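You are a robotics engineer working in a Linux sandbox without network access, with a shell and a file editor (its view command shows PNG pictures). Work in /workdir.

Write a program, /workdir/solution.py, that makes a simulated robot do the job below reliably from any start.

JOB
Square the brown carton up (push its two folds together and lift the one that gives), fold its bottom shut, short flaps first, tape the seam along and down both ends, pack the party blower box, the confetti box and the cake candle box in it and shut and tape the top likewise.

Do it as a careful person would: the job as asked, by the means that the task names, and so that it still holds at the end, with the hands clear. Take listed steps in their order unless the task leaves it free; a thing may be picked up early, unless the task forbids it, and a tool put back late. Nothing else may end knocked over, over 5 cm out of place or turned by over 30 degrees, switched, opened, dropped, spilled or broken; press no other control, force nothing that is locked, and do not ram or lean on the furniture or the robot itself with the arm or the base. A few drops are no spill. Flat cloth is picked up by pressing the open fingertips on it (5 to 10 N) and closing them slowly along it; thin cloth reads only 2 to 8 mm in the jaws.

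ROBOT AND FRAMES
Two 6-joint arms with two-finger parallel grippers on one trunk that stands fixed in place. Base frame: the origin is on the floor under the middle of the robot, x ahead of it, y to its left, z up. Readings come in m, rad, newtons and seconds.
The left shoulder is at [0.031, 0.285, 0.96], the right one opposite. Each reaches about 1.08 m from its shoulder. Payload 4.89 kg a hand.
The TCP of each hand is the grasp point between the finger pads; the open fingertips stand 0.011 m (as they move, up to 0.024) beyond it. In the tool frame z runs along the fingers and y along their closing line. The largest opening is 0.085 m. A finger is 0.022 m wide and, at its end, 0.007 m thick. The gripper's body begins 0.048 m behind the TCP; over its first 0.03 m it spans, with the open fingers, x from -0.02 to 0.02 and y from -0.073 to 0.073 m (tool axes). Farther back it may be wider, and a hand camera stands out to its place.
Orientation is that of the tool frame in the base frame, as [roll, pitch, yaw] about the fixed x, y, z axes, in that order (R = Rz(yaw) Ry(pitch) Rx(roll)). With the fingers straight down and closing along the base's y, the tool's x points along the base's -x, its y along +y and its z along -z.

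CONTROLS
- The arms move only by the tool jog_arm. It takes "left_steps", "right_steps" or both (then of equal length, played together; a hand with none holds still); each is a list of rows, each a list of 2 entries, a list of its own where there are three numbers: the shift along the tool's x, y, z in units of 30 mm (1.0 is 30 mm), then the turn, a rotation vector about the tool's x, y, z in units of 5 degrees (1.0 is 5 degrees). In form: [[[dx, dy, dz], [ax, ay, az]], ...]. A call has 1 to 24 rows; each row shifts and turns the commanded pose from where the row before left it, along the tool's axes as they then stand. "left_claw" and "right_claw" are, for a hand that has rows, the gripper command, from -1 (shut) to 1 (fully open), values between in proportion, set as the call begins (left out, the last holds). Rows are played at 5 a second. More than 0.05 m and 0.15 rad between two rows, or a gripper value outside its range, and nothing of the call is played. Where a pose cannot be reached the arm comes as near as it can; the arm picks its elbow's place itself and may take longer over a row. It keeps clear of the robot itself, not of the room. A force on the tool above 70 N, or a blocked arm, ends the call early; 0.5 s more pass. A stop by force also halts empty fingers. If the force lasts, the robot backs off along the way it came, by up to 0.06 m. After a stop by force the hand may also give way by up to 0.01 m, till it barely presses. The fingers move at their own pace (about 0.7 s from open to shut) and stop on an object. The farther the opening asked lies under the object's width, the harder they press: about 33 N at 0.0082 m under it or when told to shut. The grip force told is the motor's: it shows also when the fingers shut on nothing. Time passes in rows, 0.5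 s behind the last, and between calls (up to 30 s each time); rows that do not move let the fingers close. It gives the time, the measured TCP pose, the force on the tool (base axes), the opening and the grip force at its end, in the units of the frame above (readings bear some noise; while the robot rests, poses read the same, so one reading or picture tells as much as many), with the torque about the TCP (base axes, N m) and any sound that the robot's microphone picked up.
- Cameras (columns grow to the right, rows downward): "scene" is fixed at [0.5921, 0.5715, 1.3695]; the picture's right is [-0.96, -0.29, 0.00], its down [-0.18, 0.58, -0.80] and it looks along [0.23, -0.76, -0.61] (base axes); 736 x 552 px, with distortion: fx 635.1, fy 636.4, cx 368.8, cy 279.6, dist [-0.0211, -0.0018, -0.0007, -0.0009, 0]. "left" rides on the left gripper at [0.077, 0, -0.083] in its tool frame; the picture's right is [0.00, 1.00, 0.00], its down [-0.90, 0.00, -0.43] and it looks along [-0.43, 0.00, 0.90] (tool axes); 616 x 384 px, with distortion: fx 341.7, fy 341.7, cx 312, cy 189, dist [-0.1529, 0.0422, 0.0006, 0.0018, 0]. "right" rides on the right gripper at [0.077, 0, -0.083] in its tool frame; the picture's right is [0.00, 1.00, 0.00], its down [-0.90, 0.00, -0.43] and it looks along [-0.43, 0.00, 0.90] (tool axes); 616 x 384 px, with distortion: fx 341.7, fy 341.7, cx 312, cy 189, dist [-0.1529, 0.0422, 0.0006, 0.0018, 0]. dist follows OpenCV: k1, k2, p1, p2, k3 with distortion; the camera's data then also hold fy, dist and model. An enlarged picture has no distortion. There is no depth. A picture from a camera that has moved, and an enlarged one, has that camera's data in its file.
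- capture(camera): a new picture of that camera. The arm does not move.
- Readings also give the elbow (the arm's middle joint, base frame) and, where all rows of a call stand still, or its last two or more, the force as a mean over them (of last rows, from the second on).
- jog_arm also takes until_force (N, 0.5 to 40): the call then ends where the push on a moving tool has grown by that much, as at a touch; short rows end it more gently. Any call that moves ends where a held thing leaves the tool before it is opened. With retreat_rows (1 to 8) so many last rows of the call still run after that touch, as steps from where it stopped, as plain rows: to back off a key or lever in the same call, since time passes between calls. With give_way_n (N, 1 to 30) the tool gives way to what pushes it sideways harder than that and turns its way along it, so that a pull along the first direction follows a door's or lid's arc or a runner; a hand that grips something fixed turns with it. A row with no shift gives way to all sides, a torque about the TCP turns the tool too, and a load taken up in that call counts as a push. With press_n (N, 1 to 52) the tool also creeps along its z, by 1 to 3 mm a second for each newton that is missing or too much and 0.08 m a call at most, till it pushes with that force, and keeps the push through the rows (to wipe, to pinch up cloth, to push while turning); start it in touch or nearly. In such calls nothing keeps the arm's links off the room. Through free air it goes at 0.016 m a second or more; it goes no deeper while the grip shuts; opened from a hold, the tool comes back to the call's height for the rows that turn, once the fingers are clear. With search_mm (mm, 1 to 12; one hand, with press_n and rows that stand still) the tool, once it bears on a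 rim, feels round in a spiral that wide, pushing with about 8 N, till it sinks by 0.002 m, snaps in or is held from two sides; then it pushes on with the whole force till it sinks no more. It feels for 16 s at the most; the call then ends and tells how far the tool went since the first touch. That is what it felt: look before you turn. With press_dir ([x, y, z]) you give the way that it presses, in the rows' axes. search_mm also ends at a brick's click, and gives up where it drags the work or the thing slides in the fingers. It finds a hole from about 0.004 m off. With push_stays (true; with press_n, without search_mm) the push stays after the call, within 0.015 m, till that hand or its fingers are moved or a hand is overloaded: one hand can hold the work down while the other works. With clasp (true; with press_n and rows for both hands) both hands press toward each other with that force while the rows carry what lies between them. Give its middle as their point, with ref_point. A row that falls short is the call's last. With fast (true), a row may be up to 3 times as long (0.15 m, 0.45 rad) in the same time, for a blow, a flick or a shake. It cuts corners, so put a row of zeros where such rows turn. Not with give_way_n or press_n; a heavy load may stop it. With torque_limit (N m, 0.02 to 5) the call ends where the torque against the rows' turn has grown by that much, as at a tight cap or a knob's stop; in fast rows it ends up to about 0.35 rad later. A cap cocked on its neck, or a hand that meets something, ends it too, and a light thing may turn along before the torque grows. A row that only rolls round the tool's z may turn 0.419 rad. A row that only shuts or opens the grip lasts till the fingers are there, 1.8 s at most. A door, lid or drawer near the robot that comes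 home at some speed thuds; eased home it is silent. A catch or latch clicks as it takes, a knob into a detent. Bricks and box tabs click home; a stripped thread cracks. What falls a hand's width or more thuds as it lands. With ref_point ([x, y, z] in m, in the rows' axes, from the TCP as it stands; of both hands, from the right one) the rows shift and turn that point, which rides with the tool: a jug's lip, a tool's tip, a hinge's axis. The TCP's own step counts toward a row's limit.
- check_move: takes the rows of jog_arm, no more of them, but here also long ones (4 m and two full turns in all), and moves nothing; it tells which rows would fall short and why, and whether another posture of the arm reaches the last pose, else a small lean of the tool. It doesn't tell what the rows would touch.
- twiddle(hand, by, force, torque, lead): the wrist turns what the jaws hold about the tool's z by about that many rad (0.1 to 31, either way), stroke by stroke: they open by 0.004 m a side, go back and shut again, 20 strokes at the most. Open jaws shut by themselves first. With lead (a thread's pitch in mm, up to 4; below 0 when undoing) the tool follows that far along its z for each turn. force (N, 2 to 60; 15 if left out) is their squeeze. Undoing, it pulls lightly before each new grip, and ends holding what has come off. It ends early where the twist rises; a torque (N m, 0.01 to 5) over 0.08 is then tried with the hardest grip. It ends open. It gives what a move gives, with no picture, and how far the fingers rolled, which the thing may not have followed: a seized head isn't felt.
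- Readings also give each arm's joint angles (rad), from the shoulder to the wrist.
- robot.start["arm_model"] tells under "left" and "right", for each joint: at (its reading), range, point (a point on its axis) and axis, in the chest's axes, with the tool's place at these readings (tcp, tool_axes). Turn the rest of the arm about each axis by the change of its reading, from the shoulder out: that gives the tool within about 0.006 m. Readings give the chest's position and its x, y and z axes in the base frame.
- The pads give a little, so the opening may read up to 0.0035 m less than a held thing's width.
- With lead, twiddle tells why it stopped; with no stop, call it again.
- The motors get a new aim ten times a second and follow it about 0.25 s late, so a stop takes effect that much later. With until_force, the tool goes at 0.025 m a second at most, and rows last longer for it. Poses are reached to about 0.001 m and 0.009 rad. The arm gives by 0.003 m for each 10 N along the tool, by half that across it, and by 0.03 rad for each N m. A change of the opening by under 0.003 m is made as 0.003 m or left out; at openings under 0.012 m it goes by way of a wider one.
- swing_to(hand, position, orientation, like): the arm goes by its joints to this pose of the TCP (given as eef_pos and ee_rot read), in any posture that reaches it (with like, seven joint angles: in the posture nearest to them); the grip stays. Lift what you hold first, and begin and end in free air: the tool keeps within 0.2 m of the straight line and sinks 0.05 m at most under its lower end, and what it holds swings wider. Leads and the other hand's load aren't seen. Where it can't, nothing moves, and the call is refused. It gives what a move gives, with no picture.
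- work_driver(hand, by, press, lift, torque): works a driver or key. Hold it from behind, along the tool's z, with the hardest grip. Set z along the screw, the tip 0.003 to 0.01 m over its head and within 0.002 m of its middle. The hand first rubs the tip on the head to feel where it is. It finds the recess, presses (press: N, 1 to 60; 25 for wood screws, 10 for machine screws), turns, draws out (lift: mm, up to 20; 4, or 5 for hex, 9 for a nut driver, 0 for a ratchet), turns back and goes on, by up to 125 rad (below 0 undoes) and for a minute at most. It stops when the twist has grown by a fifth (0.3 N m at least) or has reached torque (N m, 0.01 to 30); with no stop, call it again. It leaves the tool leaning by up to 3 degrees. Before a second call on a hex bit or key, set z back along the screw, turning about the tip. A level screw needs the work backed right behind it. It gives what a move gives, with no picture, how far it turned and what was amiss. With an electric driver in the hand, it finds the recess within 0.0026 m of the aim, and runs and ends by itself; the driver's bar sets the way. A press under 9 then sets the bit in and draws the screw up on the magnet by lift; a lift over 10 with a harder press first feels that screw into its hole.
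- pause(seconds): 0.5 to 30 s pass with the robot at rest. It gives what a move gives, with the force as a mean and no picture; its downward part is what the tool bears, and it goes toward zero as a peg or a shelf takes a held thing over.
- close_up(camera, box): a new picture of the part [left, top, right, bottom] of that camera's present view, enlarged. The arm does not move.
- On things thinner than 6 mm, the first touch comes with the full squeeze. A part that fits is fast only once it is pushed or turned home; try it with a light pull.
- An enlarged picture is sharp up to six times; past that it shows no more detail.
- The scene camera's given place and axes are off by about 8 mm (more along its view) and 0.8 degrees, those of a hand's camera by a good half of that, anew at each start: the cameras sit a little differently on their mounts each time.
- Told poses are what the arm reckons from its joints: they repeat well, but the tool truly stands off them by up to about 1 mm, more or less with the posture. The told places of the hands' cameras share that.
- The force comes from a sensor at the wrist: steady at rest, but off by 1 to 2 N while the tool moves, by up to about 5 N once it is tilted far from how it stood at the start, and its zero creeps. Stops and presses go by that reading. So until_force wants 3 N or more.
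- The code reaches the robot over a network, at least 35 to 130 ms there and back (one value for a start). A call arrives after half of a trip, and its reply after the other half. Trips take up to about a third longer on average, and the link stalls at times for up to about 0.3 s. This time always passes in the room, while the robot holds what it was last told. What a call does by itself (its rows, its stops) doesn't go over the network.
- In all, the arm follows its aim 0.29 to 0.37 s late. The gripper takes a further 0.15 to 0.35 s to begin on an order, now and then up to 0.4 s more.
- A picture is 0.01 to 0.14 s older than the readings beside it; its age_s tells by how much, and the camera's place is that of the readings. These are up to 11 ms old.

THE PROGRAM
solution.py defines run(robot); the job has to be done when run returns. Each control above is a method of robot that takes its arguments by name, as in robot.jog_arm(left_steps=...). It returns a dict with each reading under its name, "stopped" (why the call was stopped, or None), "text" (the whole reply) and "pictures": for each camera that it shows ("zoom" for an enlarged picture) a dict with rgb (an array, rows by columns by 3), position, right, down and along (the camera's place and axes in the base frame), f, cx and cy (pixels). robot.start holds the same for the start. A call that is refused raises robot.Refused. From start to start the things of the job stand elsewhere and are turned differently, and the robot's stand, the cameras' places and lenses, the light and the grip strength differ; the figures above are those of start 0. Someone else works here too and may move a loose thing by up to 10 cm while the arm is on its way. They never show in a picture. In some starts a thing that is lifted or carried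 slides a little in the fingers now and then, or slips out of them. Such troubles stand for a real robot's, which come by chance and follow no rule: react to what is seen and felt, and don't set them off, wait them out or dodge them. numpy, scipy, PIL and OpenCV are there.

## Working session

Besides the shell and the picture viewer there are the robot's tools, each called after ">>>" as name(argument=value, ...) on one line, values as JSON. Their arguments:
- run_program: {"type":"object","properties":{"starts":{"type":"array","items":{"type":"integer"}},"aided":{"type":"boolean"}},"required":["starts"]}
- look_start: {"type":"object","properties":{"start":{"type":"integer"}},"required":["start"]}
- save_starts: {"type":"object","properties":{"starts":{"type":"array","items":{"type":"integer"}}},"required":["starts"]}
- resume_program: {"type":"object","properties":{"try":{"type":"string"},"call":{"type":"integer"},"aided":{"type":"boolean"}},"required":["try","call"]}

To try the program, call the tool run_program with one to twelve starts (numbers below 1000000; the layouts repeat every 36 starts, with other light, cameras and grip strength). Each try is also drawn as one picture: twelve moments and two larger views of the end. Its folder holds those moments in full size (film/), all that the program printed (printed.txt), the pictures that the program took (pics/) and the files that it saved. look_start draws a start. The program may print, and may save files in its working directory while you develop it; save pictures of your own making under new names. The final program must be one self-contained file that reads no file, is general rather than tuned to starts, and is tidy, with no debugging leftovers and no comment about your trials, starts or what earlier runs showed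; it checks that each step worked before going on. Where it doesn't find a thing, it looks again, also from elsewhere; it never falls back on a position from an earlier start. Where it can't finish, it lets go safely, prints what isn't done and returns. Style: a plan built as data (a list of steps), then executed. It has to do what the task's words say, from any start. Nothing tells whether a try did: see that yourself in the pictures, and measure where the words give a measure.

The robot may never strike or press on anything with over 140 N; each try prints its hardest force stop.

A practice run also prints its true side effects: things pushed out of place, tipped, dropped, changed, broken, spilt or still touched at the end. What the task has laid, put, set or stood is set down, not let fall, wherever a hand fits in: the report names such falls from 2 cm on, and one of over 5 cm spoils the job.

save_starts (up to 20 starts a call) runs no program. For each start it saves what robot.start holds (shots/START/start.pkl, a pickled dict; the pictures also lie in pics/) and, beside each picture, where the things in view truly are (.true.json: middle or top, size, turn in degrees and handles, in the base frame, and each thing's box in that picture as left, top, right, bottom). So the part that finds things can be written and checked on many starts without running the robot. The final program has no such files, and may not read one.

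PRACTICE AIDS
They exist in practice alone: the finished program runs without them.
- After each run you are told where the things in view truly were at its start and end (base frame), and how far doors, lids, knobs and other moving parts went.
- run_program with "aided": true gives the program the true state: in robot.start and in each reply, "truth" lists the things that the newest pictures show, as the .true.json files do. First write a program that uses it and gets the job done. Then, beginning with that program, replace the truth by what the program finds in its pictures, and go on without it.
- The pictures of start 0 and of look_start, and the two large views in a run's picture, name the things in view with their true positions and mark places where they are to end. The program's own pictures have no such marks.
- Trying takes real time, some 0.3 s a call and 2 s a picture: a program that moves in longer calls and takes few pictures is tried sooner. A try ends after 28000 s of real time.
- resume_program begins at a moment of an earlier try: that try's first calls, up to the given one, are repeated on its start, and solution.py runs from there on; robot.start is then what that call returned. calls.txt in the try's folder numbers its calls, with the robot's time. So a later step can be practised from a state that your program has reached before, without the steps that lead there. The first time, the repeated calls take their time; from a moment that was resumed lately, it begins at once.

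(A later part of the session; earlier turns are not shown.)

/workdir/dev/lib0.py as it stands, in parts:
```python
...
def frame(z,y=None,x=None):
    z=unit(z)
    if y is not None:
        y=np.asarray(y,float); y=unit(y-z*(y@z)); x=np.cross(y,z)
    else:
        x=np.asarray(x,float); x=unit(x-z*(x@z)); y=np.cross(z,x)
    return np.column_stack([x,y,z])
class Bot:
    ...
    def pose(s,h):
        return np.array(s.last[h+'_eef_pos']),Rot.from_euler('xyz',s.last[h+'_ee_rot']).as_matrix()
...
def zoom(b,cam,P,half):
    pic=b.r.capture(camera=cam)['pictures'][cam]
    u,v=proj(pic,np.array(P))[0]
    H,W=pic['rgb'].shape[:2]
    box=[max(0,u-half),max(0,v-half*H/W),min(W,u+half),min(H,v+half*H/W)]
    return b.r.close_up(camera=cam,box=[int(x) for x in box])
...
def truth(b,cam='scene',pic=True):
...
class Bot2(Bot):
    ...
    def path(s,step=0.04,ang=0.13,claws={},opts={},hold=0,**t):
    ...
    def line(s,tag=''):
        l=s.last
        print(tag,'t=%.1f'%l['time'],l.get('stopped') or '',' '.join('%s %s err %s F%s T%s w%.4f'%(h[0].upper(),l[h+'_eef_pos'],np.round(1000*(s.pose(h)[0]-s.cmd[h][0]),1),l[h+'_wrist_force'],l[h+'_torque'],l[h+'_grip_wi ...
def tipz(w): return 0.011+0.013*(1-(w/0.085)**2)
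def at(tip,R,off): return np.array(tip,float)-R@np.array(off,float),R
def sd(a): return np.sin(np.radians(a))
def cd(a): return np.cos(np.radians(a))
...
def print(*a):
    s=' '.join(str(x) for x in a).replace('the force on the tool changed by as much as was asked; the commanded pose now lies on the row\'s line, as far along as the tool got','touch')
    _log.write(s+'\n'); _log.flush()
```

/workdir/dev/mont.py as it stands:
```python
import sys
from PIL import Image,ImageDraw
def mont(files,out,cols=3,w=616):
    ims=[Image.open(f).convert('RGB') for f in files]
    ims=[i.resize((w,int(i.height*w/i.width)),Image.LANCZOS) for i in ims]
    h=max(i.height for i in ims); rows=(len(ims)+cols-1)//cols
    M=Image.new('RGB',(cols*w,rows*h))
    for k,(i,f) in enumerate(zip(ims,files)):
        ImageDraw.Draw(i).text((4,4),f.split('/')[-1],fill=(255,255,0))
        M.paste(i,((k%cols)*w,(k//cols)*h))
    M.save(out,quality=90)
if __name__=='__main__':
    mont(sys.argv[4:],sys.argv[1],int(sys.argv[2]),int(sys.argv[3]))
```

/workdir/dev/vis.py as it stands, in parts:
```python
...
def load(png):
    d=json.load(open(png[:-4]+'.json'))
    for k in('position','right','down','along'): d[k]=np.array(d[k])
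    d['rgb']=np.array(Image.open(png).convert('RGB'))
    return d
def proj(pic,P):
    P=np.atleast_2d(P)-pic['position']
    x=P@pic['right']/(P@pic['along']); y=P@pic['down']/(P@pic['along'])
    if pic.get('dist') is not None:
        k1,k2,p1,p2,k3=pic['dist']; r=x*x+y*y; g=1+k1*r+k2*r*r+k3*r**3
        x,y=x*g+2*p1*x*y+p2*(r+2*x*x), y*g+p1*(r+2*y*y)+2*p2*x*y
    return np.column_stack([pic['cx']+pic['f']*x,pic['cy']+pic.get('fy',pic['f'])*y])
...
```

>>> run_program(starts=[9], aided=true)

```text
start 9: the program ran to its end; ended at 55 s after 32 calls; force stops 0; side effects: party carton left is still touched; picture: runs/008_start9/film.png
truly, at the start (base frame, m): brown carton middle [0.78, -0.185, 0.742], turned -90.0 degrees; party blower box middle [0.714, 0.096, 0.768], turned -5.0 degrees; brown carton inside top [0.735, -0.185, 0.818], turned -90.0 degrees; confetti box middle [0.719, 0.191, 0.767], turned -1.0 degrees; cake candle box middle [0.709, 0.001, 0.763], turned -5.0 degrees; brown carton back bottom flap middle [0.691, -0.335, 0.751], turned to 0.0 degrees (shut 90.0, open 0.0); brown carton back wall middle [0.78, -0.335, 0.751], turned to 178.0 degrees (shut 90.0, open 0.0); order board middle [0.714, 0.096, 0.745], turned -3.0 degrees; red tape gun middle [0.791, -0.58, 0.769], turned 0.0 degrees; brown carton back top flap middle [0.869, -0.335, 0.751], turned to 0.0 degrees (shut 90.0, open 0.0); brown carton front bottom flap middle [0.691, -0.185, 0.742], turned to 0.0 degrees (shut 90.0, open 0.0); brown carton left bottom flap middle [0.695, -0.15, 0.748], turned to 0.0 degrees (shut 90.0, open 0.0); brown carton left wall middle [0.78, -0.15, 0.748], turned to 2.0 degrees (shut 90.0, open 0.0); brown carton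 front top flap middle [0.869, -0.185, 0.742], turned to 0.0 degrees (shut 90.0, open 0.0); brown carton left top flap middle [0.865, -0.15, 0.748], turned to 0.0 degrees (shut 90.0, open 0.0)
truly, at the end (base frame, m): brown carton middle [0.781, -0.352, 0.742], turned -89.0 degrees; party blower box middle [0.714, 0.096, 0.768], turned -5.0 degrees; brown carton inside top [0.737, -0.353, 0.818], turned -89.0 degrees; confetti box middle [0.719, 0.191, 0.767], turned -1.0 degrees; cake candle box middle [0.709, 0.001, 0.763], turned -5.0 degrees; brown carton left wall middle [0.781, -0.317, 0.748], turned to 2.0 degrees (shut 90.0, open 0.0); brown carton left top flap middle [0.866, -0.315, 0.748], turned to 0.0 degrees (shut 90.0, open 0.0); brown carton left bottom flap middle [0.696, -0.318, 0.748], turned to 0.0 degrees (shut 90.0, open 0.0); brown carton front top flap middle [0.87, -0.35, 0.742], turned to 0.0 degrees (shut 90.0, open 0.0); brown carton front bottom flap middle [0.693, -0.354, 0.742], turned to 0.0 degrees (shut 90.0, open 0.0); brown carton back wall middle [0.785, -0.502, 0.751], turned to 178.0 degrees (shut 90.0, open 0.0); brown carton back bottom flap middle [0.696, -0.504, 0.751], turned to 0.0 degrees (shut 90.0, open 0.0); brown carton back top flap middle [0.874, -0.5, 0.751], turned to 0.0 degrees (shut 90.0, open 0.0); red tape gun middle [0.789, -0.666, 0.769], turned -13.0 degrees; carton leaflet middle [1.08, -0.26, 0.873], turned -90.0 degrees; order board middle [0.714, 0.096, 0.745], turned -3.0 degrees
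truly, parts that move: brown carton back bottom flap turns from 90 (shut) to 0 (open) degrees: 0 at the start, 0 to 0 on the way, 0 at the end; brown carton back wall turns from 90 (shut) to 0 (open) degrees: 178 at the start, 178 to 178 on the way, 178 at the end; brown carton back top flap turns from 90 (shut) to 0 (open) degrees: 0 at the start, 0 to 0 on the way, 0 at the end; brown carton front bottom flap turns from 90 (shut) to 0 (open) degrees: 0 at the start, 0 to 0 on the way, 0 at the end; brown carton left bottom flap turns from 90 (shut) to 0 (open) degrees: 0 at the start, 0 to 0 on the way, 0 at the end; brown carton left wall turns from 90 (shut) to 0 (open) degrees: 2 at the start, 2 to 2 on the way, 2 at the end; brown carton front top flap turns from 90 (shut) to 0 (open) degrees: 0 at the start, 0 to 0 on the way, 0 at the end; brown carton left top flap turns from 90 (shut) to 0 (open) degrees: 0 at the start, 0 to 0 on the way, 0 at the end
```

```bash
cd /workdir; cat > dev/last.sh <<'E'
ls -d /workdir/runs/*/ | sort -t/ -k4 -n | tail -1
E
cd $(sh dev/last.sh); cut -c1-330 log.txt; cd pics; python3 /workdir/dev/mont.py /workdir/v/a.jpg 3 600 $(ls *scene.png | sed -n '2p;6p;9p;11p;12p;13p')
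```

```text
 t=3.3  L [0.7795, -0.0569, 0.8699] err [-0.5  0.1  0.4] F[-0.1, 0.1, 0.4] T[-0.02, 0.0, 0.0] w0.0505 R [0.7805, -0.4659, 0.8697] err [0.5 0.1 0.2] F[0.2, 0.0, 0.6] T[0.0, 0.03, 0.01] w0.0505
 t=4.6  L [0.7801, -0.0568, 0.7749] err [0.1 0.2 0.4] F[-0.3, 0.0, 0.1] T[-0.01, -0.04, 0.01] w0.0505 R [0.7799, -0.466, 0.7745] err [-0.1  0.  -0. ] F[-0.1, 0.1, 0.3] T[-0.02, -0.01, 0.01] w0.0505
touch table t=5.8 stopped in row 3 (left hand): touch L [0.7799, -0.0568, 0.7716] err [0. 0. 0.] F[-0.1, 0.2, 1.6] T[-0.05, 0.06, 0.02] w0.0505 R [0.7799, -0.466, 0.7742] err [-0.1  0.  -0.3] F[0.0, 0.1, 0.7] T[-0.01, 0.01, 0.0] w0.0505
[ 0.7799 -0.0678  0.7521]
 t=6.7  L [0.7799, -0.0567, 0.771] err [-0.1  0.3  8.5] F[-2.4, 1.4, 16.2] T[0.18, 0.5, 0.01] w0.0515 R [0.7794, -0.4659, 0.7624] err [-0.6  0.1 -0.1] F[0.2, -0.2, 0.4] T[0.03, 0.03, 0.01] w0.0505
push t=7.9 stopped in row 3 (left hand): touch L [0.7807, -0.0574, 0.7712] err [0. 0. 0.] F[-0.1, -0.8, 1.5] T[0.05, 0.05, 0.02] w0.0505 R [0.7797, -0.4662, 0.762] err [-0.3 -0.2 -0.5] F[-0.4, 0.0, 0.2] T[0.0, -0.05, 0.0] w0.0505
-0.06818437828218066
  T: bbf 0 | brown carton [0.78, -0.185, 0.742] yaw -90.0 tilt 0 | btf 0 | bw 178 | fbf 0 | ftf 0 | lbf 0 | ltf 0 | lw 2 | red tape gun [0.791, -0.58, 0.769] yaw 0.0 tilt 0
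4 t=9.4  L [0.7801, -0.0587, 0.7618] err [ 0.1 -0.2 -0.7] F[0.2, -0.1, 0.2] T[0.01, 0.02, 0.01] w0.0505 R [0.7798, -0.4659, 0.7676] err [-0.2  0.1 -0.1] F[0.5, 0.6, 0.4] T[-0.1, 0.08, 0.01] w0.0505
  T: bbf 0 | brown carton [0.78, -0.185, 0.742] yaw -90.0 tilt 0 | btf 0 | bw 178 | fbf 0 | ftf 0 | lbf 0 | ltf 0 | lw 2 | red tape gun [0.791, -0.58, 0.769] yaw 0.0 tilt 0
8 t=11.0  L [0.7809, -0.0593, 0.7619] err [ 0.9  0.3 -0.6] F[0.4, 0.3, 0.6] T[-0.05, 0.05, 0.02] w0.0505 R [0.7797, -0.4659, 0.7778] err [-0.3  0.1 -0.3] F[0.1, 0.0, 0.2] T[0.01, 0.01, -0.01] w0.0505
  T: bbf 0 | brown carton [0.78, -0.185, 0.742] yaw -90.0 tilt 0 | btf 0 | bw 178 | fbf 0 | ftf 0 | lbf 0 | ltf 0 | lw 2 | red tape gun [0.791, -0.58, 0.769] yaw 0.0 tilt 0
15 t=12.6  L [0.781, -0.0631, 0.7621] err [ 1.   0.2 -0.4] F[0.1, 0.1, 0.1] T[-0.03, 0.03, 0.0] w0.0505 R [0.7796, -0.4659, 0.7959] err [-0.4  0.1 -0.2] F[-0.2, -0.4, 0.0] T[0.05, -0.02, -0.01] w0.0505
  T: bbf 0 | brown carton [0.78, -0.185, 0.742] yaw -90.0 tilt 0 | btf 0 | bw 178 | fbf 0 | ftf 0 | lbf 0 | ltf 0 | lw 2 | red tape gun [0.791, -0.58, 0.769] yaw 0.0 tilt 0
30 t=14.7  L [0.78, -0.078, 0.7619] err [ 0.   0.3 -0.6] F[0.5, 0.4, 0.1] T[-0.06, 0.07, 0.01] w0.0505 R [0.7795, -0.4659, 0.8321] err [-0.5  0.1 -0.2] F[0.2, -0.2, 0.2] T[0.04, 0.04, -0.01] w0.0505
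  T: bbf 0 | brown carton [0.78, -0.199, 0.742] yaw -90.0 tilt 0 | btf 0 | bw 178 | fbf 0 | ftf 0 | lbf 0 | ltf 0 | lw 2 | red tape gun [0.791, -0.58, 0.769] yaw 0.0 tilt 0
45 t=16.7  L [0.7802, -0.1015, 0.7623] err [ 0.2  0.6 -0.2] F[0.0, 0.5, 0.1] T[-0.06, 0.02, 0.02] w0.0505 R [0.7798, -0.4661, 0.8634] err [-0.2 -0.1  0.1] F[0.1, 0.0, 0.3] T[-0.01, 0.02, -0.01] w0.0505
  T: bbf 0 | brown carton [0.78, -0.223, 0.742] yaw -90.0 tilt 0 | btf 0 | bw 178 | fbf 0 | ftf 0 | lbf 0 | ltf 0 | lw 2 | red tape gun [0.791, -0.58, 0.769] yaw 0.0 tilt 0
60 t=18.5  L [0.7802, -0.1295, 0.7645] err [0.2 0.5 0.4] F[0.3, 0.8, 0.3] T[-0.1, 0.07, -0.02] w0.0505 R [0.7799, -0.4662, 0.8872] err [-0.1 -0.2  0. ] F[0.3, 0.1, 0.0] T[-0.01, 0.05, -0.01] w0.0505
  T: bbf 0 | brown carton [0.78, -0.254, 0.742] yaw -90.0 tilt 0 | btf 0 | bw 178 | fbf 0 | ftf 0 | lbf 0 | ltf 0 | lw 2 | red tape gun [0.791, -0.58, 0.769] yaw 0.0 tilt 0
75 t=20.6  L [0.7805, -0.1609, 0.7662] err [0.5 1.3 0.9] F[0.7, 3.2, 2.2] T[-0.08, 0.08, -0.02] w0.0505 R [0.78, -0.466, 0.9014] err [ 0.   0.  -0.8] F[0.0, -0.3, 0.1] T[0.04, 0.01, -0.02] w0.0505
  T: bbf 0 | brown carton [0.78, -0.278, 0.742] yaw -90.0 tilt 0 | btf 0 | bw 178 | fbf 0 | ftf 0 | lbf 0 | ltf 0 | lw 2 | red tape gun [0.791, -0.6, 0.769] yaw 0.0 tilt 0
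90 t=22.6  L [0.7802, -0.1973, 0.7675] err [0.2 0.9 2.5] F[0.2, 4.3, 4.3] T[-0.03, -0.02, 0.06] w0.0505 R [0.7796, -0.4657, 0.9065] err [-0.4  0.3 -0.8] F[0.0, 0.1, -0.8] T[-0.01, 0.01, 0.01] w0.0505
  T: bbf 0 | brown carton [0.781, -0.314, 0.742] yaw -89.0 tilt 0 | btf 0 | bw 178 | fbf 0 | ftf 0 | lbf 0 | ltf 0 | lw 2 | red tape gun [0.79, -0.634, 0.769] yaw -4.0 tilt 0
100 t=24.4  L [0.7814, -0.2225, 0.7688] err [1.4 1.5 3.9] F[0.9, 5.4, 7.2] T[0.0, 0.01, 0.02] w0.0508 R [0.7795, -0.4657, 0.9046] err [-0.5  0.3 -0.4] F[0.5, 0.2, 0.1] T[-0.03, 0.07, 0.01] w0.0505
  T: bbf 0 | brown carton [0.782, -0.338, 0.742] yaw -89.0 tilt 0 | btf 0 | bw 178 | fbf 0 | ftf 0 | lbf 0 | ltf 0 | lw 2 | red tape gun [0.79, -0.656, 0.769] yaw -9.0 tilt 0
105 t=26.1  L [0.7811, -0.2355, 0.7694] err [1.1 1.3 4.5] F[0.8, 6.0, 8.6] T[0.02, 0.09, 0.06] w0.0508 R [0.7796, -0.466, 0.9021] err [-0.4  0.  -0.1] F[0.3, 0.0, 0.3] T[0.0, 0.04, 0.01] w0.0505
  T: bbf 0 | brown carton [0.782, -0.35, 0.742] yaw -89.0 tilt 0 | btf 0 | bw 178 | fbf 0 | ftf 0 | lbf 0 | ltf 0 | lw 2 | red tape gun [0.789, -0.665, 0.769] yaw -12.0 tilt 0
off t=28.3  L [0.7811, -0.2357, 0.7694] err [1.1 1.1 4.5] F[0.9, 6.0, 8.5] T[0.01, 0.06, 0.06] w0.0508 R [0.7798, -0.5262, 0.932] err [-0.2 -0.2 -0.2] F[0.1, 0.1, 0.2] T[-0.02, 0.03, 0.0] w0.0505
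  T: bbf 0 | brown carton [0.782, -0.351, 0.742] yaw -89.0 tilt 0 | btf 0 | bw 178 | fbf 0 | ftf 0 | lbf 0 | ltf 0 | lw 2 | red tape gun [0.789, -0.665, 0.769] yaw -12.0 tilt 0
  T: bbf 0 | brown carton [0.782, -0.351, 0.742] yaw -89.0 tilt 0 | btf 0 | bw 178 | fbf 0 | ftf 0 | lbf 0 | ltf 0 | lw 2 | red tape gun [0.789, -0.665, 0.769] yaw -13.0 tilt 0
  T: bbf 0 | brown carton [0.781, -0.352, 0.742] yaw -89.0 tilt 0 | btf 0 | bw 178 | fbf 0 | ftf 0 | lbf 0 | ltf 0 | lw 2 | red tape gun [0.789, -0.666, 0.769] yaw -13.0 tilt 0
```

View /workdir/v/a.jpg

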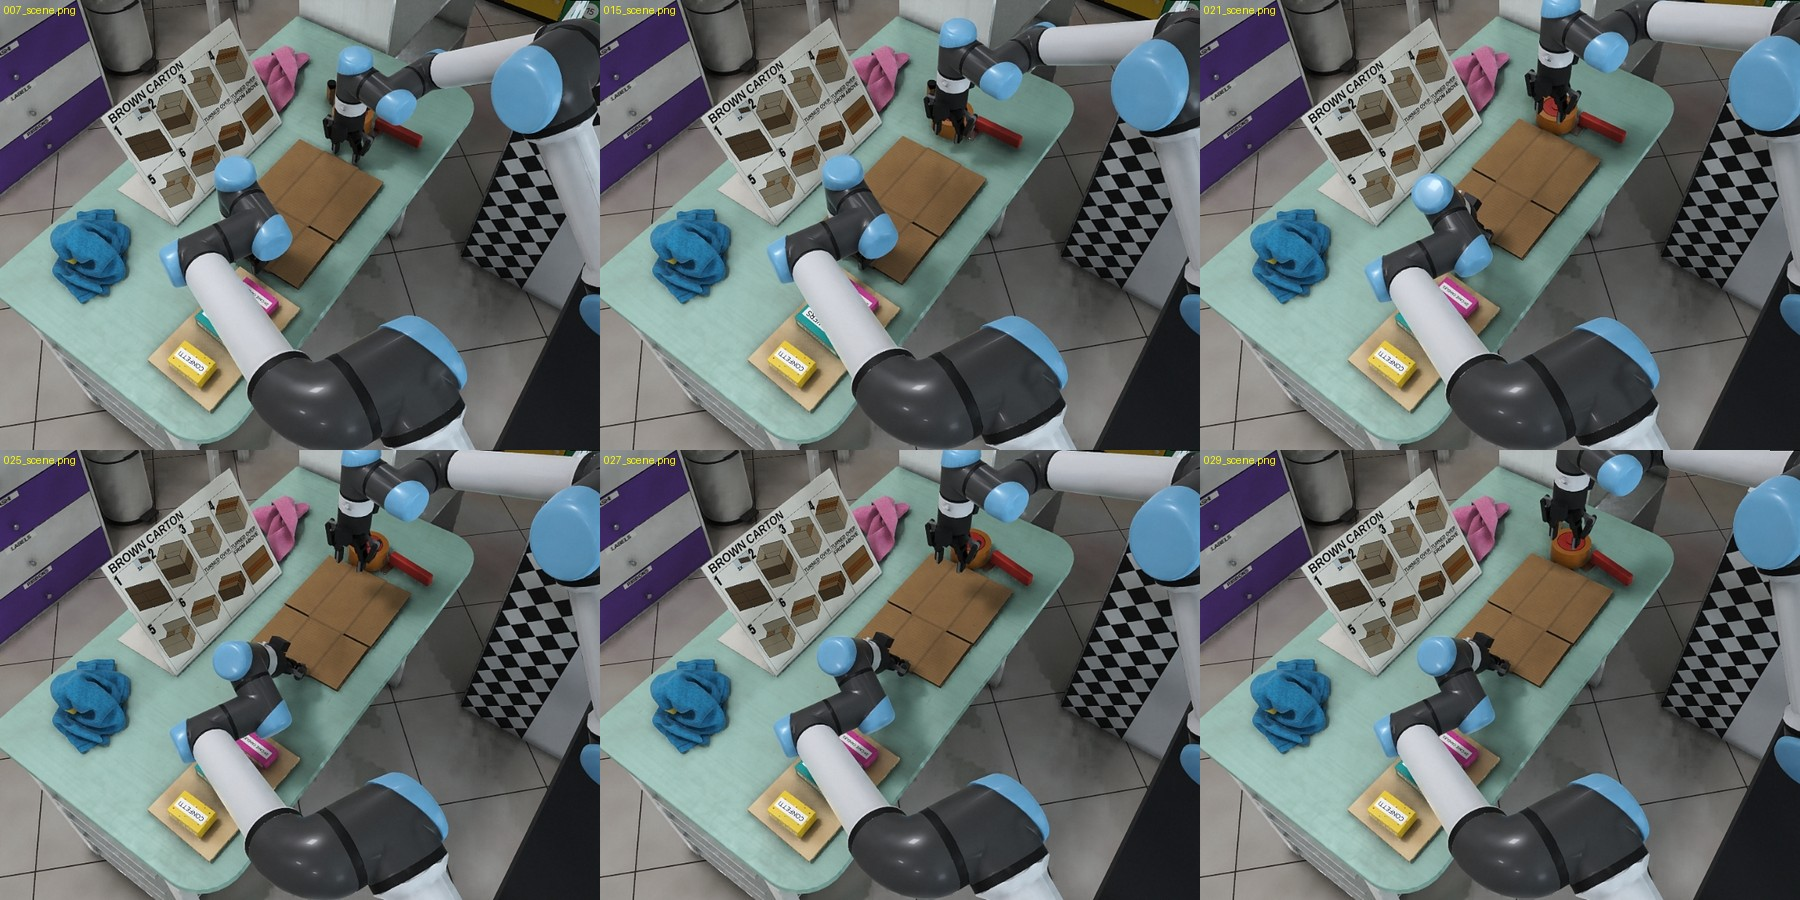

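```bash
cd /workdir/dev && cat > e1.py <<'E'
def run(robot):
    b=Bot2(robot)
    def L(y,z,a): return at([0.78,y,z],frame([0.0,-sd(a),-cd(a)],x=[0,1,0]),[-0.011,0,tipz(0.05)])
    def Rr(y,z,a=0): return at([0.78,y,z],frame([0,sd(a),-cd(a)],x=[0,-1,0]),[-0.011,0,tipz(0.05)])
    b.path(left=L(-0.088,0.85,0),right=Rr(-0.30,0.85),claws=dict(left=0.18,right=0.18)); b.line()
    b.path(right=Rr(-0.30,0.765))
    b.path(right=Rr(-0.30,0.74),opts=dict(until_force=5),step=0.005); b.line('on carton')
    b.path(right=(b.cmd['right'][0]+[0,0,-0.001],b.cmd['right'][1]),hold=2); b.line()
    b.path(right=(b.cmd['right'][0]+[0,-0.025,0],b.cmd['right'][1]),step=0.01); b.line('dragged')
    b.path(right=[Rr(-0.325,0.78),Rr(-0.477,0.78)]); truth(b)
    b.path(left=L(-0.088,0.755,0),right=Rr(-0.477,0.755)); b.line()
    b.path(left=L(-0.088,0.73,0),opts=dict(until_force=4),step=0.005); b.line('touch table')
    p,R=b.pose('left'); print(p+R@[-0.011,0,tipz(0.05)])
    b.path(left=L(-0.088,0.743,0),right=Rr(-0.477,0.743)); b.line()
    b.path(left=L(-0.13,0.743,0),opts=dict(until_force=6),step=0.003); b.line('push')
    p,R=b.pose('left'); y0=(p+R@[-0.011,0,tipz(0.05)])[1]; print(y0)
    truth(b)
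    for th in [4,8,15,30,45,60,75,90,100,105]:
        a=np.clip(th-50,0,38)
        b.path(left=L(y0-0.001-0.15*(1-cd(th)),0.743+0.022*sd(a),a),right=Rr(-0.477,0.743+0.15*(sd(th)-sd(2))),step=0.01,hold=2); b.line(th)
        T=truth(b)
        if th==15 and T['brown carton left wall']['now']<5: return
    b.path(right=(b.cmd['right'][0]+[0,-0.06,0.03],b.cmd['right'][1]),step=0.01); b.line('off'); truth(b)
    robot.pause(seconds=5); truth(b)
    robot.pause(seconds=20); truth(b)
E
cat lib0.py e1.py > ../solution.py
```

```text
(no output)
```

>>> run_program(starts=[9], aided=true)

```text
start 9: the program ran to its end; ended at 22 s after 18 calls; force stops 0; side effects: party carton left is still touched; picture: runs/009_start9/film.png
truly, at the start (base frame, m): brown carton middle [0.78, -0.185, 0.742], turned -90.0 degrees; party blower box middle [0.714, 0.096, 0.768], turned -5.0 degrees; brown carton inside top [0.735, -0.185, 0.818], turned -90.0 degrees; confetti box middle [0.719, 0.191, 0.767], turned -1.0 degrees; cake candle box middle [0.709, 0.001, 0.763], turned -5.0 degrees; brown carton back bottom flap middle [0.691, -0.335, 0.751], turned to 0.0 degrees (shut 90.0, open 0.0); brown carton back wall middle [0.78, -0.335, 0.751], turned to 178.0 degrees (shut 90.0, open 0.0); order board middle [0.714, 0.096, 0.745], turned -3.0 degrees; red tape gun middle [0.791, -0.58, 0.769], turned 0.0 degrees; brown carton back top flap middle [0.869, -0.335, 0.751], turned to 0.0 degrees (shut 90.0, open 0.0); brown carton front bottom flap middle [0.691, -0.185, 0.742], turned to 0.0 degrees (shut 90.0, open 0.0); brown carton left bottom flap middle [0.695, -0.15, 0.748], turned to 0.0 degrees (shut 90.0, open 0.0); brown carton left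 wall middle [0.78, -0.15, 0.748], turned to 2.0 degrees (shut 90.0, open 0.0); brown carton front top flap middle [0.869, -0.185, 0.742], turned to 0.0 degrees (shut 90.0, open 0.0); brown carton left top flap middle [0.865, -0.15, 0.748], turned to 0.0 degrees (shut 90.0, open 0.0)
truly, at the end (base frame, m): brown carton middle [0.789, -0.221, 0.742], turned -93.0 degrees; party blower box middle [0.714, 0.096, 0.768], turned -5.0 degrees; brown carton inside top [0.745, -0.218, 0.818], turned -93.0 degrees; confetti box middle [0.719, 0.191, 0.767], turned -1.0 degrees; cake candle box middle [0.709, 0.001, 0.763], turned -5.0 degrees; brown carton left wall middle [0.791, -0.186, 0.748], turned to 2.0 degrees (shut 90.0, open 0.0); brown carton right wall middle [0.779, -0.406, 0.744], turned to 2.0 degrees (shut 90.0, open 0.0); red tape gun middle [0.791, -0.58, 0.769], turned 0.0 degrees; brown carton left bottom flap middle [0.706, -0.181, 0.748], turned to 0.0 degrees (shut 90.0, open 0.0); brown carton back wall middle [0.781, -0.37, 0.751], turned to 178.0 degrees (shut 90.0, open 0.0); brown carton right top flap middle [0.864, -0.41, 0.744], turned to 0.0 degrees (shut 90.0, open 0.0); brown carton left top flap middle [0.876, -0.19, 0.748], turned to 0.0 degrees (shut 90.0, open 0.0); brown carton right bottom flap middle [0.695, -0.401, 0.744], turned to 0.0 degrees (shut 90.0, open 0.0); brown carton front bottom flap middle [0.701, -0.216, 0.742], turned to 0.0 degrees (shut 90.0, open 0.0); brown carton back top flap middle [0.87, -0.375, 0.751], turned to 0.0 degrees (shut 90.0, open 0.0); brown carton front top flap middle [0.878, -0.225, 0.742], turned to 0.0 degrees (shut 90.0, open 0.0)
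truly, parts that move: brown carton back bottom flap turns from 90 (shut) to 0 (open) degrees: 0 at the start, 0 to 0 on the way, 0 at the end; brown carton back wall turns from 90 (shut) to 0 (open) degrees: 178 at the start, 178 to 178 on the way, 178 at the end; brown carton back top flap turns from 90 (shut) to 0 (open) degrees: 0 at the start, 0 to 0 on the way, 0 at the end; brown carton front bottom flap turns from 90 (shut) to 0 (open) degrees: 0 at the start, 0 to 0 on the way, 0 at the end; brown carton left bottom flap turns from 90 (shut) to 0 (open) degrees: 0 at the start, 0 to 0 on the way, 0 at the end; brown carton left wall turns from 90 (shut) to 0 (open) degrees: 2 at the start, 2 to 2 on the way, 2 at the end; brown carton front top flap turns from 90 (shut) to 0 (open) degrees: 0 at the start, 0 to 0 on the way, 0 at the end; brown carton left top flap turns from 90 (shut) to 0 (open) degrees: 0 at the start, 0 to 0 on the way, 0 at the end
```

```bash
cd $(sh /workdir/dev/last.sh); cut -c1-330 log.txt | sed 's/ | red tape.*//'; cd pics; python3 /workdir/dev/mont.py /workdir/v/a.jpg 3 600 $(ls *scene.png | sed -n '7p;12p;14p')
```

```text
 t=3.4  L [0.7799, -0.0773, 0.8694] err [-0.1 -0.3 -0.1] F[0.2, 0.0, 0.2] T[-0.04, 0.03, 0.01] w0.0505 R [0.7802, -0.3105, 0.8693] err [ 0.2  0.5 -0.2] F[-0.1, 0.1, 0.3] T[-0.01, -0.01, 0.0] w0.0505
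on carton t=6.2 stopped in row 5 (right hand): touch L [0.7799, -0.0766, 0.8694] err [-0.1  0.4 -0.1] F[0.2, -0.1, 0.2] T[0.01, 0.04, -0.02] w0.0505 R [0.78, -0.3109, 0.7729] err [0. 0. 0.] F[0.0, 0.4, 2.1] T[-0.02, -0.02, 0.0] w0.0505
 t=7.6  L [0.7799, -0.0766, 0.8695] err [-0.1  0.4 -0. ] F[0.1, 0.2, 0.2] T[-0.04, 0.02, -0.01] w0.0505 R [0.78, -0.3109, 0.7728] err [0.  0.  0.9] F[-0.2, -0.2, 2.9] T[0.01, -0.03, 0.01] w0.0505
dragged t=8.9  L [0.7799, -0.0766, 0.8695] err [-0.1  0.4 -0. ] F[-0.2, -0.1, 0.4] T[0.0, -0.03, -0.01] w0.0505 R [0.7799, -0.3352, 0.7723] err [-0.1  0.7  0.4] F[-0.5, 1.5, 2.2] T[-0.04, -0.08, 0.03] w0.0505
  T: bbf 0 | brown carton [0.787, -0.193, 0.742] yaw -93.0 tilt 0 | btf 0 | bw 178 | fbf -0 | ftf -0 | lbf 0 | ltf 0 | lw 2
 t=12.0  L [0.7801, -0.077, 0.7745] err [ 0.1  0.  -0. ] F[0.4, 0.2, 0.6] T[-0.05, 0.05, 0.02] w0.0505 R [0.7797, -0.4882, 0.7746] err [-0.3 -0.2  0.1] F[0.5, 0.1, 0.4] T[-0.01, 0.06, 0.01] w0.0505
touch table t=13.3 stopped in row 3 (left hand): touch L [0.78, -0.0768, 0.7683] err [0. 0. 0.] F[-0.1, 0.1, 2.1] T[-0.01, 0.02, 0.01] w0.0505 R [0.7796, -0.4882, 0.7747] err [-0.4 -0.2  0.2] F[0.1, 0.0, 0.6] T[0.01, 0.01, 0.0] w0.0505
[ 0.78   -0.0878  0.7488]
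 t=14.3  L [0.7802, -0.0768, 0.7678] err [0.2 0.2 5.3] F[-1.5, 1.8, 11.1] T[-0.05, 0.14, 0.02] w0.0508 R [0.7794, -0.488, 0.7631] err [-0.6  0.   0.6] F[0.0, -0.1, 0.5] T[0.02, 0.01, 0.01] w0.0505
push t=17.0 stopped in row 11 (left hand): touch L [0.7808, -0.1017, 0.7683] err [0. 0. 0.] F[-0.3, -0.5, 2.0] T[-0.03, 0.05, 0.0] w0.0505 R [0.7796, -0.488, 0.7629] err [-0.4  0.   0.4] F[0.4, -0.4, 0.5] T[0.0, 0.07, 0.0] w0.0505
-0.11273897789068399
  T: bbf 0 | brown carton [0.788, -0.216, 0.742] yaw -93.0 tilt 0 | btf 0 | bw 178 | fbf 0 | ftf 0 | lbf 0 | ltf 0 | lw 2
4 t=18.4  L [0.7817, -0.1013, 0.7678] err [1.7 1.8 5.3] F[-2.0, 4.0, 11.3] T[-0.03, 0.14, -0.04] w0.0512 R [0.7794, -0.4876, 0.7681] err [-0.6  0.4  0.4] F[-0.2, -0.6, 0.2] T[0.03, -0.01, -0.01] w0.0505
  T: bbf 0 | brown carton [0.788, -0.216, 0.742] yaw -93.0 tilt 0 | btf 0 | bw 178 | fbf 0 | ftf 0 | lbf 0 | ltf 0 | lw 2
8 t=20.1  L [0.7816, -0.1017, 0.7678] err [1.6 2.5 5.3] F[-0.8, 5.2, 12.3] T[-0.03, 0.14, -0.04] w0.0508 R [0.7793, -0.4879, 0.7786] err [-0.7  0.1  0.5] F[-0.2, -0.2, 0.4] T[0.03, -0.02, -0.02] w0.0505
  T: bbf 0 | brown carton [0.788, -0.217, 0.742] yaw -93.0 tilt 0 | btf 0 | bw 178 | fbf 0 | ftf 0 | lbf 0 | ltf 0 | lw 2
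15 t=21.8  L [0.7823, -0.1056, 0.7676] err [2.3 2.3 5.1] F[-0.4, 4.3, 11.1] T[-0.06, 0.11, -0.04] w0.0508 R [0.7788, -0.4877, 0.7965] err [-1.2  0.3  0.4] F[0.3, 0.1, -0.3] T[-0.01, 0.05, -0.02] w0.0505
  T: bbf 0 | brown carton [0.789, -0.221, 0.742] yaw -93.0 tilt 0 | btf 0 | bw 178 | fbf 0 | ftf 0 | lbf 0 | ltf 0 | lw 2Traceback (most recent call last):
  File "/workdir/dev/mont.py", line 13, in <module>
    mont(sys.argv[4:],sys.argv[1],int(sys.argv[2]),int(sys.argv[3]))
    ~~~~^^^^^^^^^^^^^^^^^^^^^^^^^^^^^^^^^^^^^^^^^^^^^^^^^^^^^^^^^^^^
  File "/workdir/dev/mont.py", line 6, in mont
    h=max(i.height for i in ims); rows=(len(ims)+cols-1)//cols
ValueError: max() iterable argument is empty
```

View /workdir/v/a.jpg

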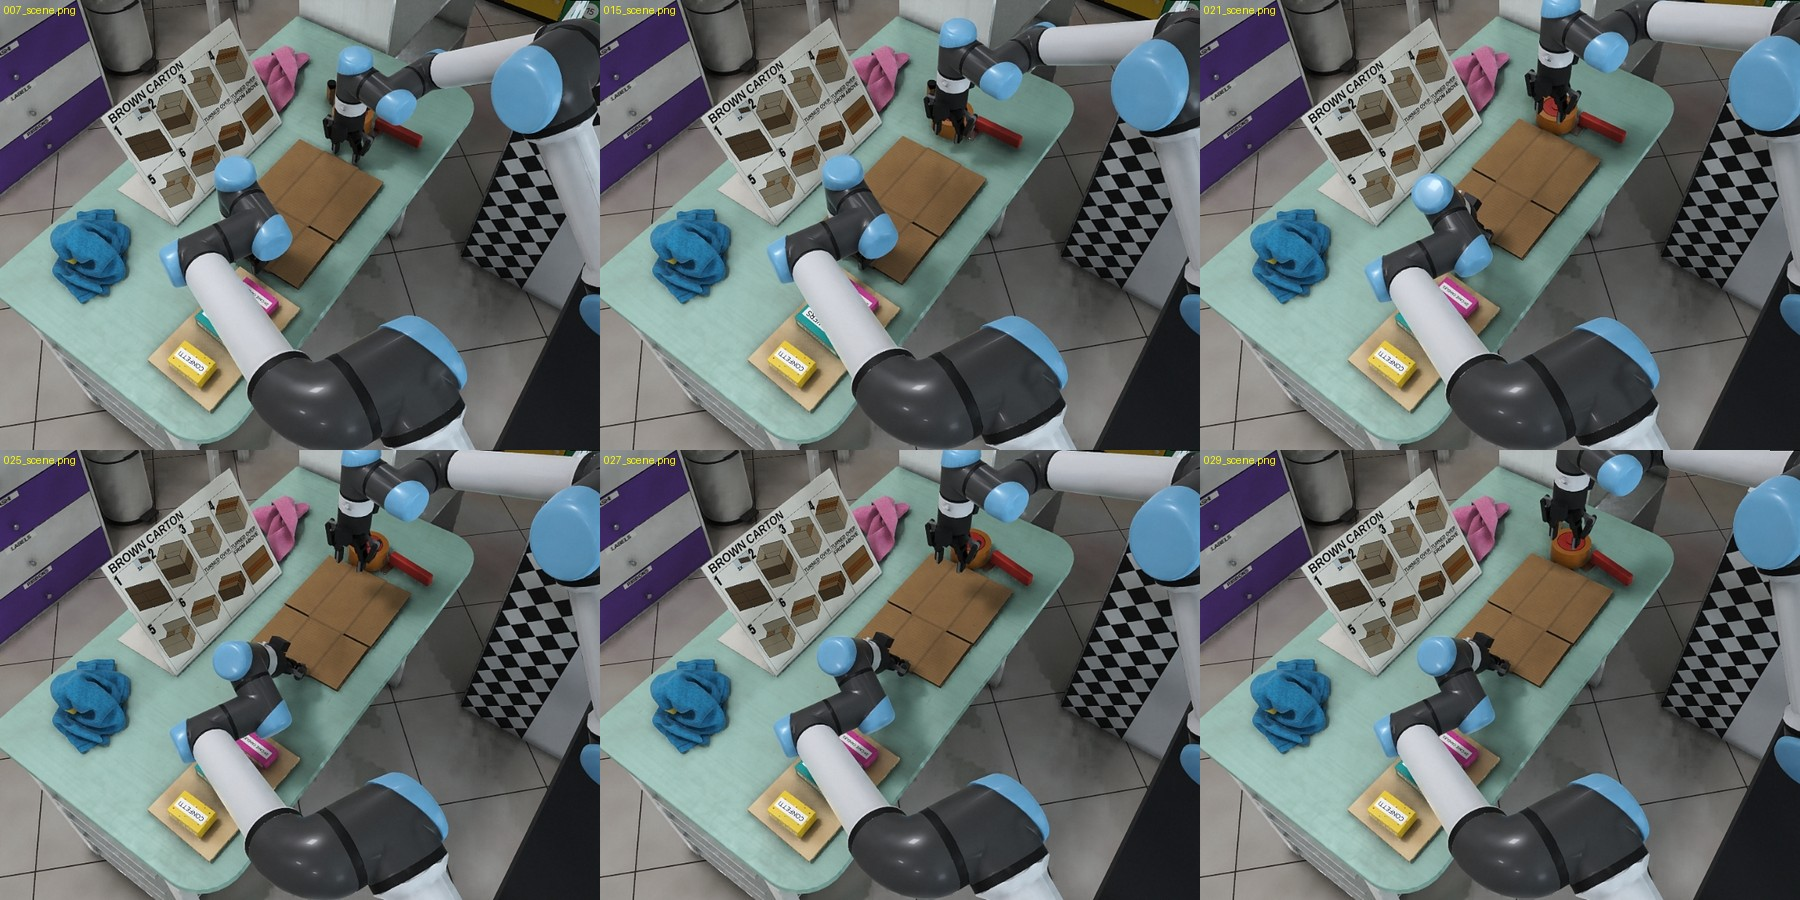

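```bash
cd /workdir/dev && cat > layouts.py <<'E'
import json,pickle,numpy as np,cv2
def things(s):
    T={}
    for c in ['scene','left','right']:
        for t in json.load(open(f'/workdir/shots/{s}/pics/000_{c}.true.json'))['things']: T[t['name']]=t
    return T
def start(s): return pickle.load(open(f'/workdir/shots/{s}/start.pkl','rb'))
E
python3 - <<'E'
from layouts import *
from vis import *
ims=[]
for s in range(36):
    d=start(s)
    res=0.004
    out=None
    for c in ['scene','left','right']:
        p=d['pictures'][c]
        us=np.arange(0.6,-0.95,-res); vs=np.arange(1.35,0.5,-res)
        U,V=np.meshgrid(us,vs); P=np.column_stack([V.ravel(),U.ravel(),np.full(U.size,0.745)])
        D=P-p['position']; z=D@p['along']; r=np.hypot(D@p['right'],D@p['down'])/z
        q=proj(p,P).astype(np.float32); q[(z<0)|(r>1.3)]=-10; q=q.reshape(*U.shape,2)
        im=cv2.remap(p['rgb'],q[...,0],q[...,1],cv2.INTER_LINEAR)
        if out is None: out=im
        else:
            m=(out.max(2)<50)&(im.max(2)>50); out[m]=im[m]
    for x in (0.6,0.7,0.8,0.9,1.0): cv2.line(out,(0,int((1.35-x)/res)),(out.shape[1],int((1.35-x)/res)),(255,255,0) if x==0.8 else (200,200,200),1)
    for y in (0,-0.4): cv2.line(out,(int((0.6-y)/res),0),(int((0.6-y)/res),out.shape[0]),(200,200,200),1)
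    cv2.putText(out,str(s),(4,20),0,0.7,(255,255,0),2)
    ims.append(out)
ims+= [ims[0]*0]*4
Image.fromarray(np.vstack([np.hstack(ims[i:i+5]) for i in range(0,40,5)])).save('../v/a.jpg',quality=88)
E
```

```text
(no output)
```

View /workdir/v/a.jpg

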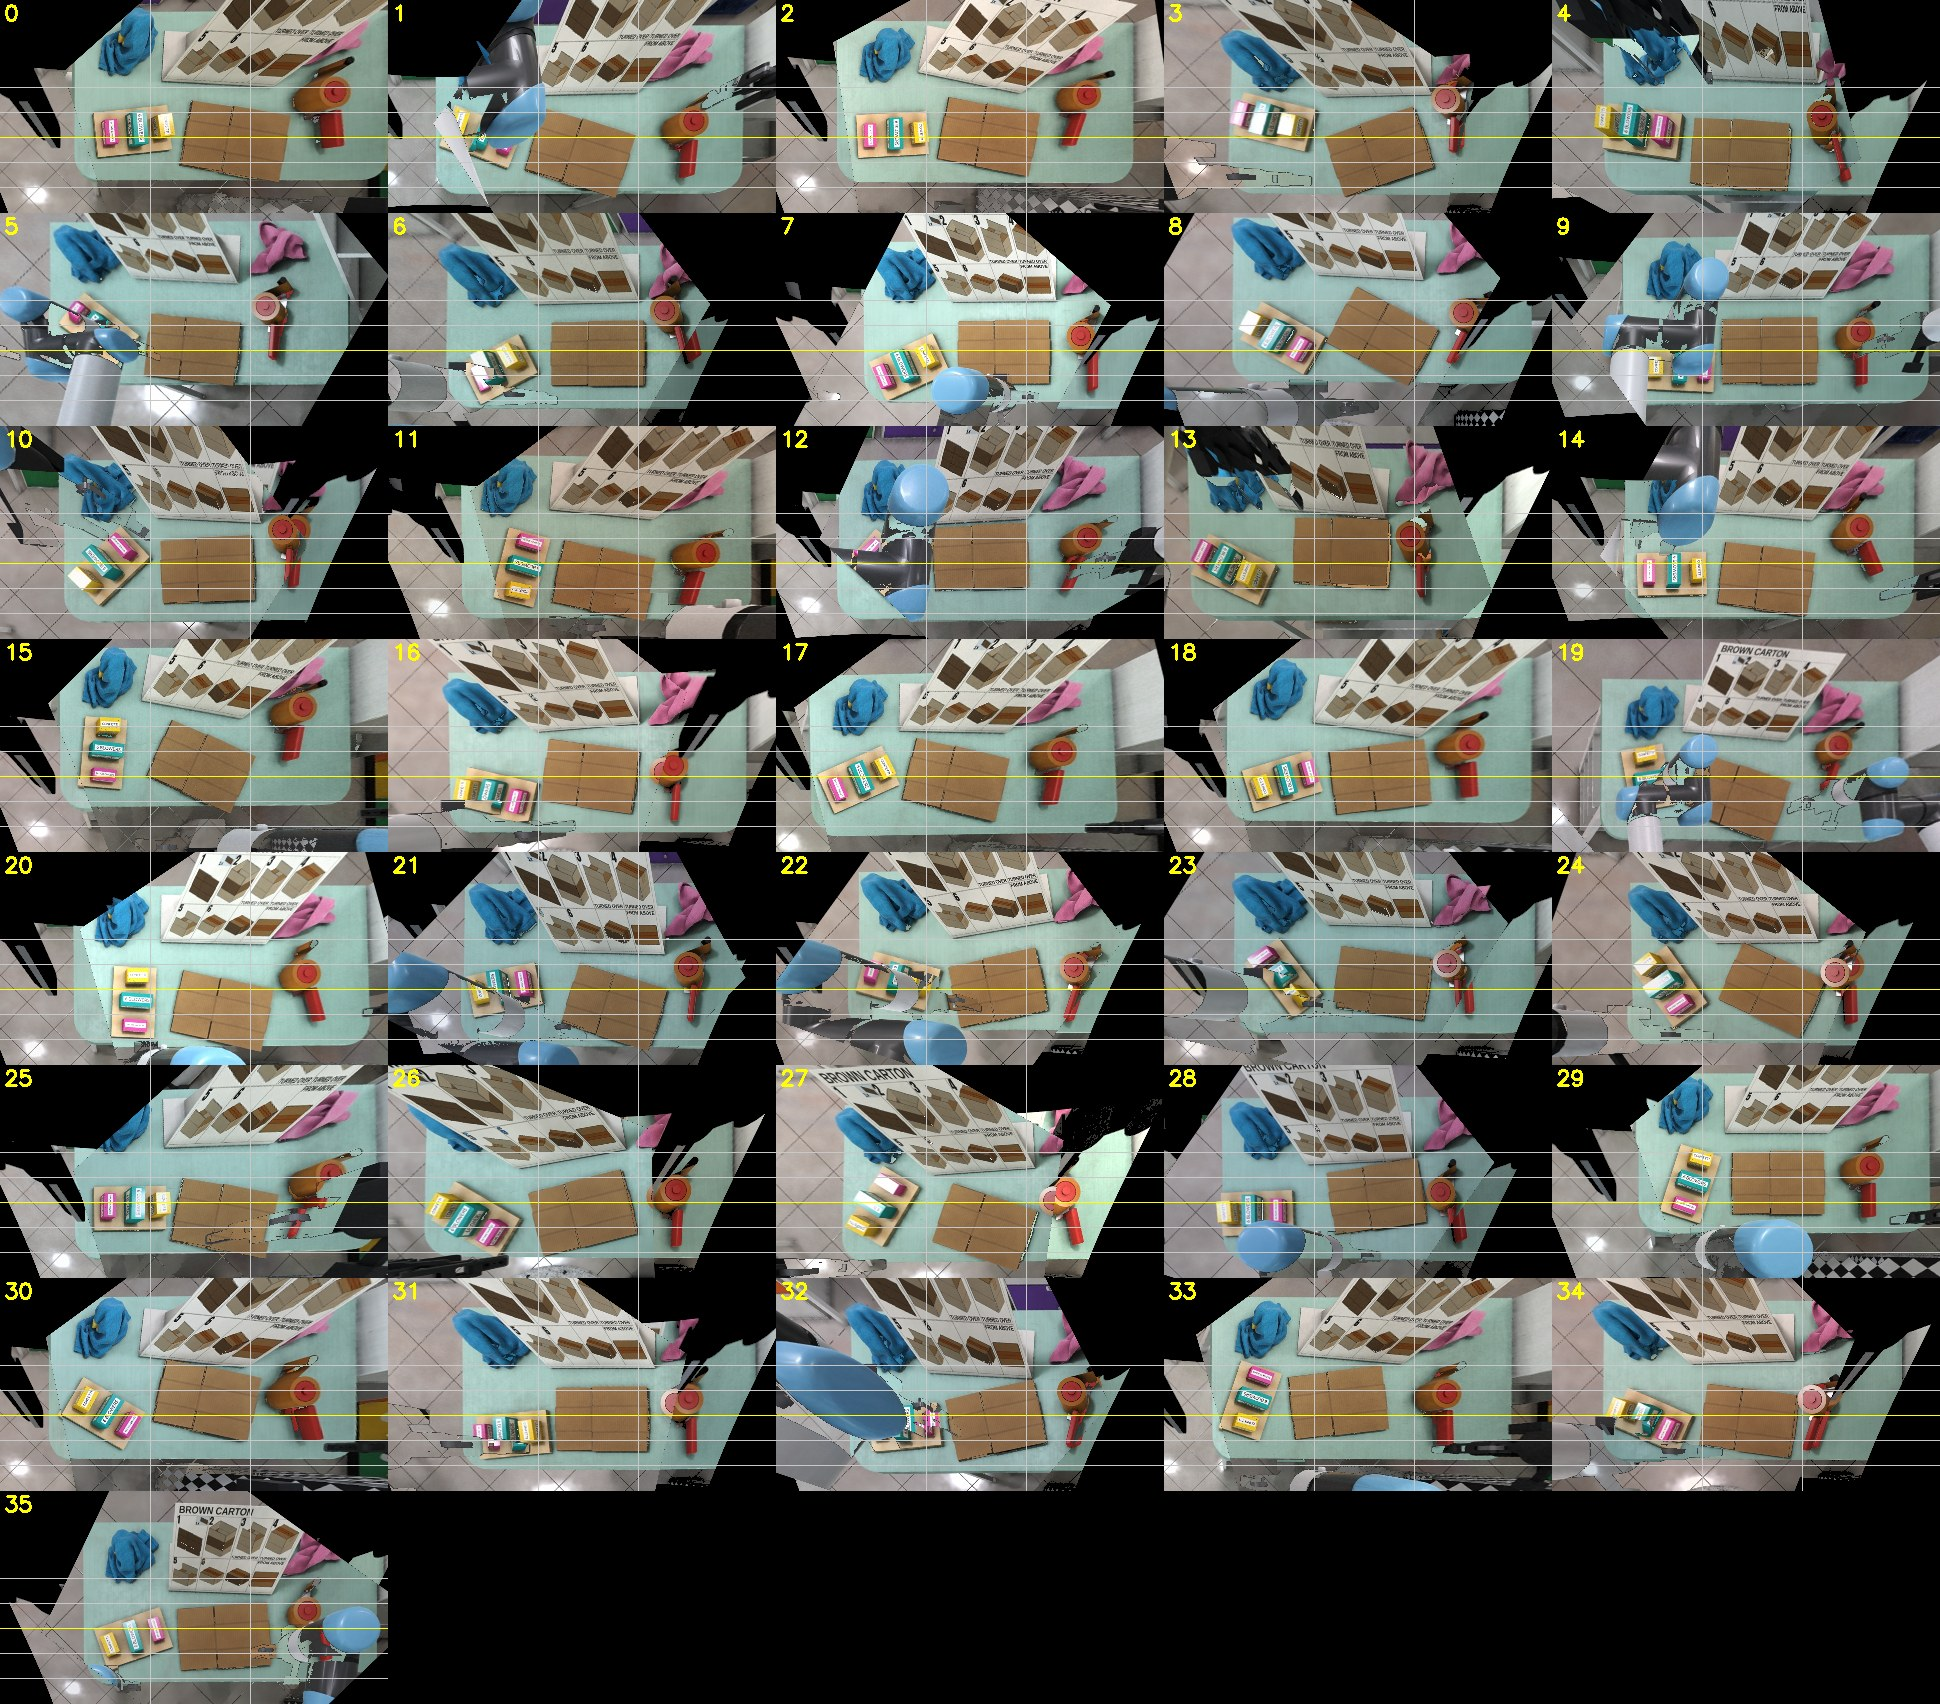

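```bash
cd /workdir/dev && python3 - <<'E'
s=open('e1.py').read()
s=s.replace("""    b.path(right=(b.cmd['right'][0]+[0,0,-0.001],b.cmd['right'][1]),hold=2); b.line()
""","""    b.path(right=(b.cmd['right'][0]+[0,0,-0.005],b.cmd['right'][1]),hold=2); b.line()
""").replace("Rr(-0.30,","Rr(-0.26,").replace("Rr(-0.325,","Rr(-0.285,").replace("-0.477","-0.479")
open('e1.py','w').write(s)
E
cat lib0.py e1.py > ../solution.py
```

```text
(no output)
```

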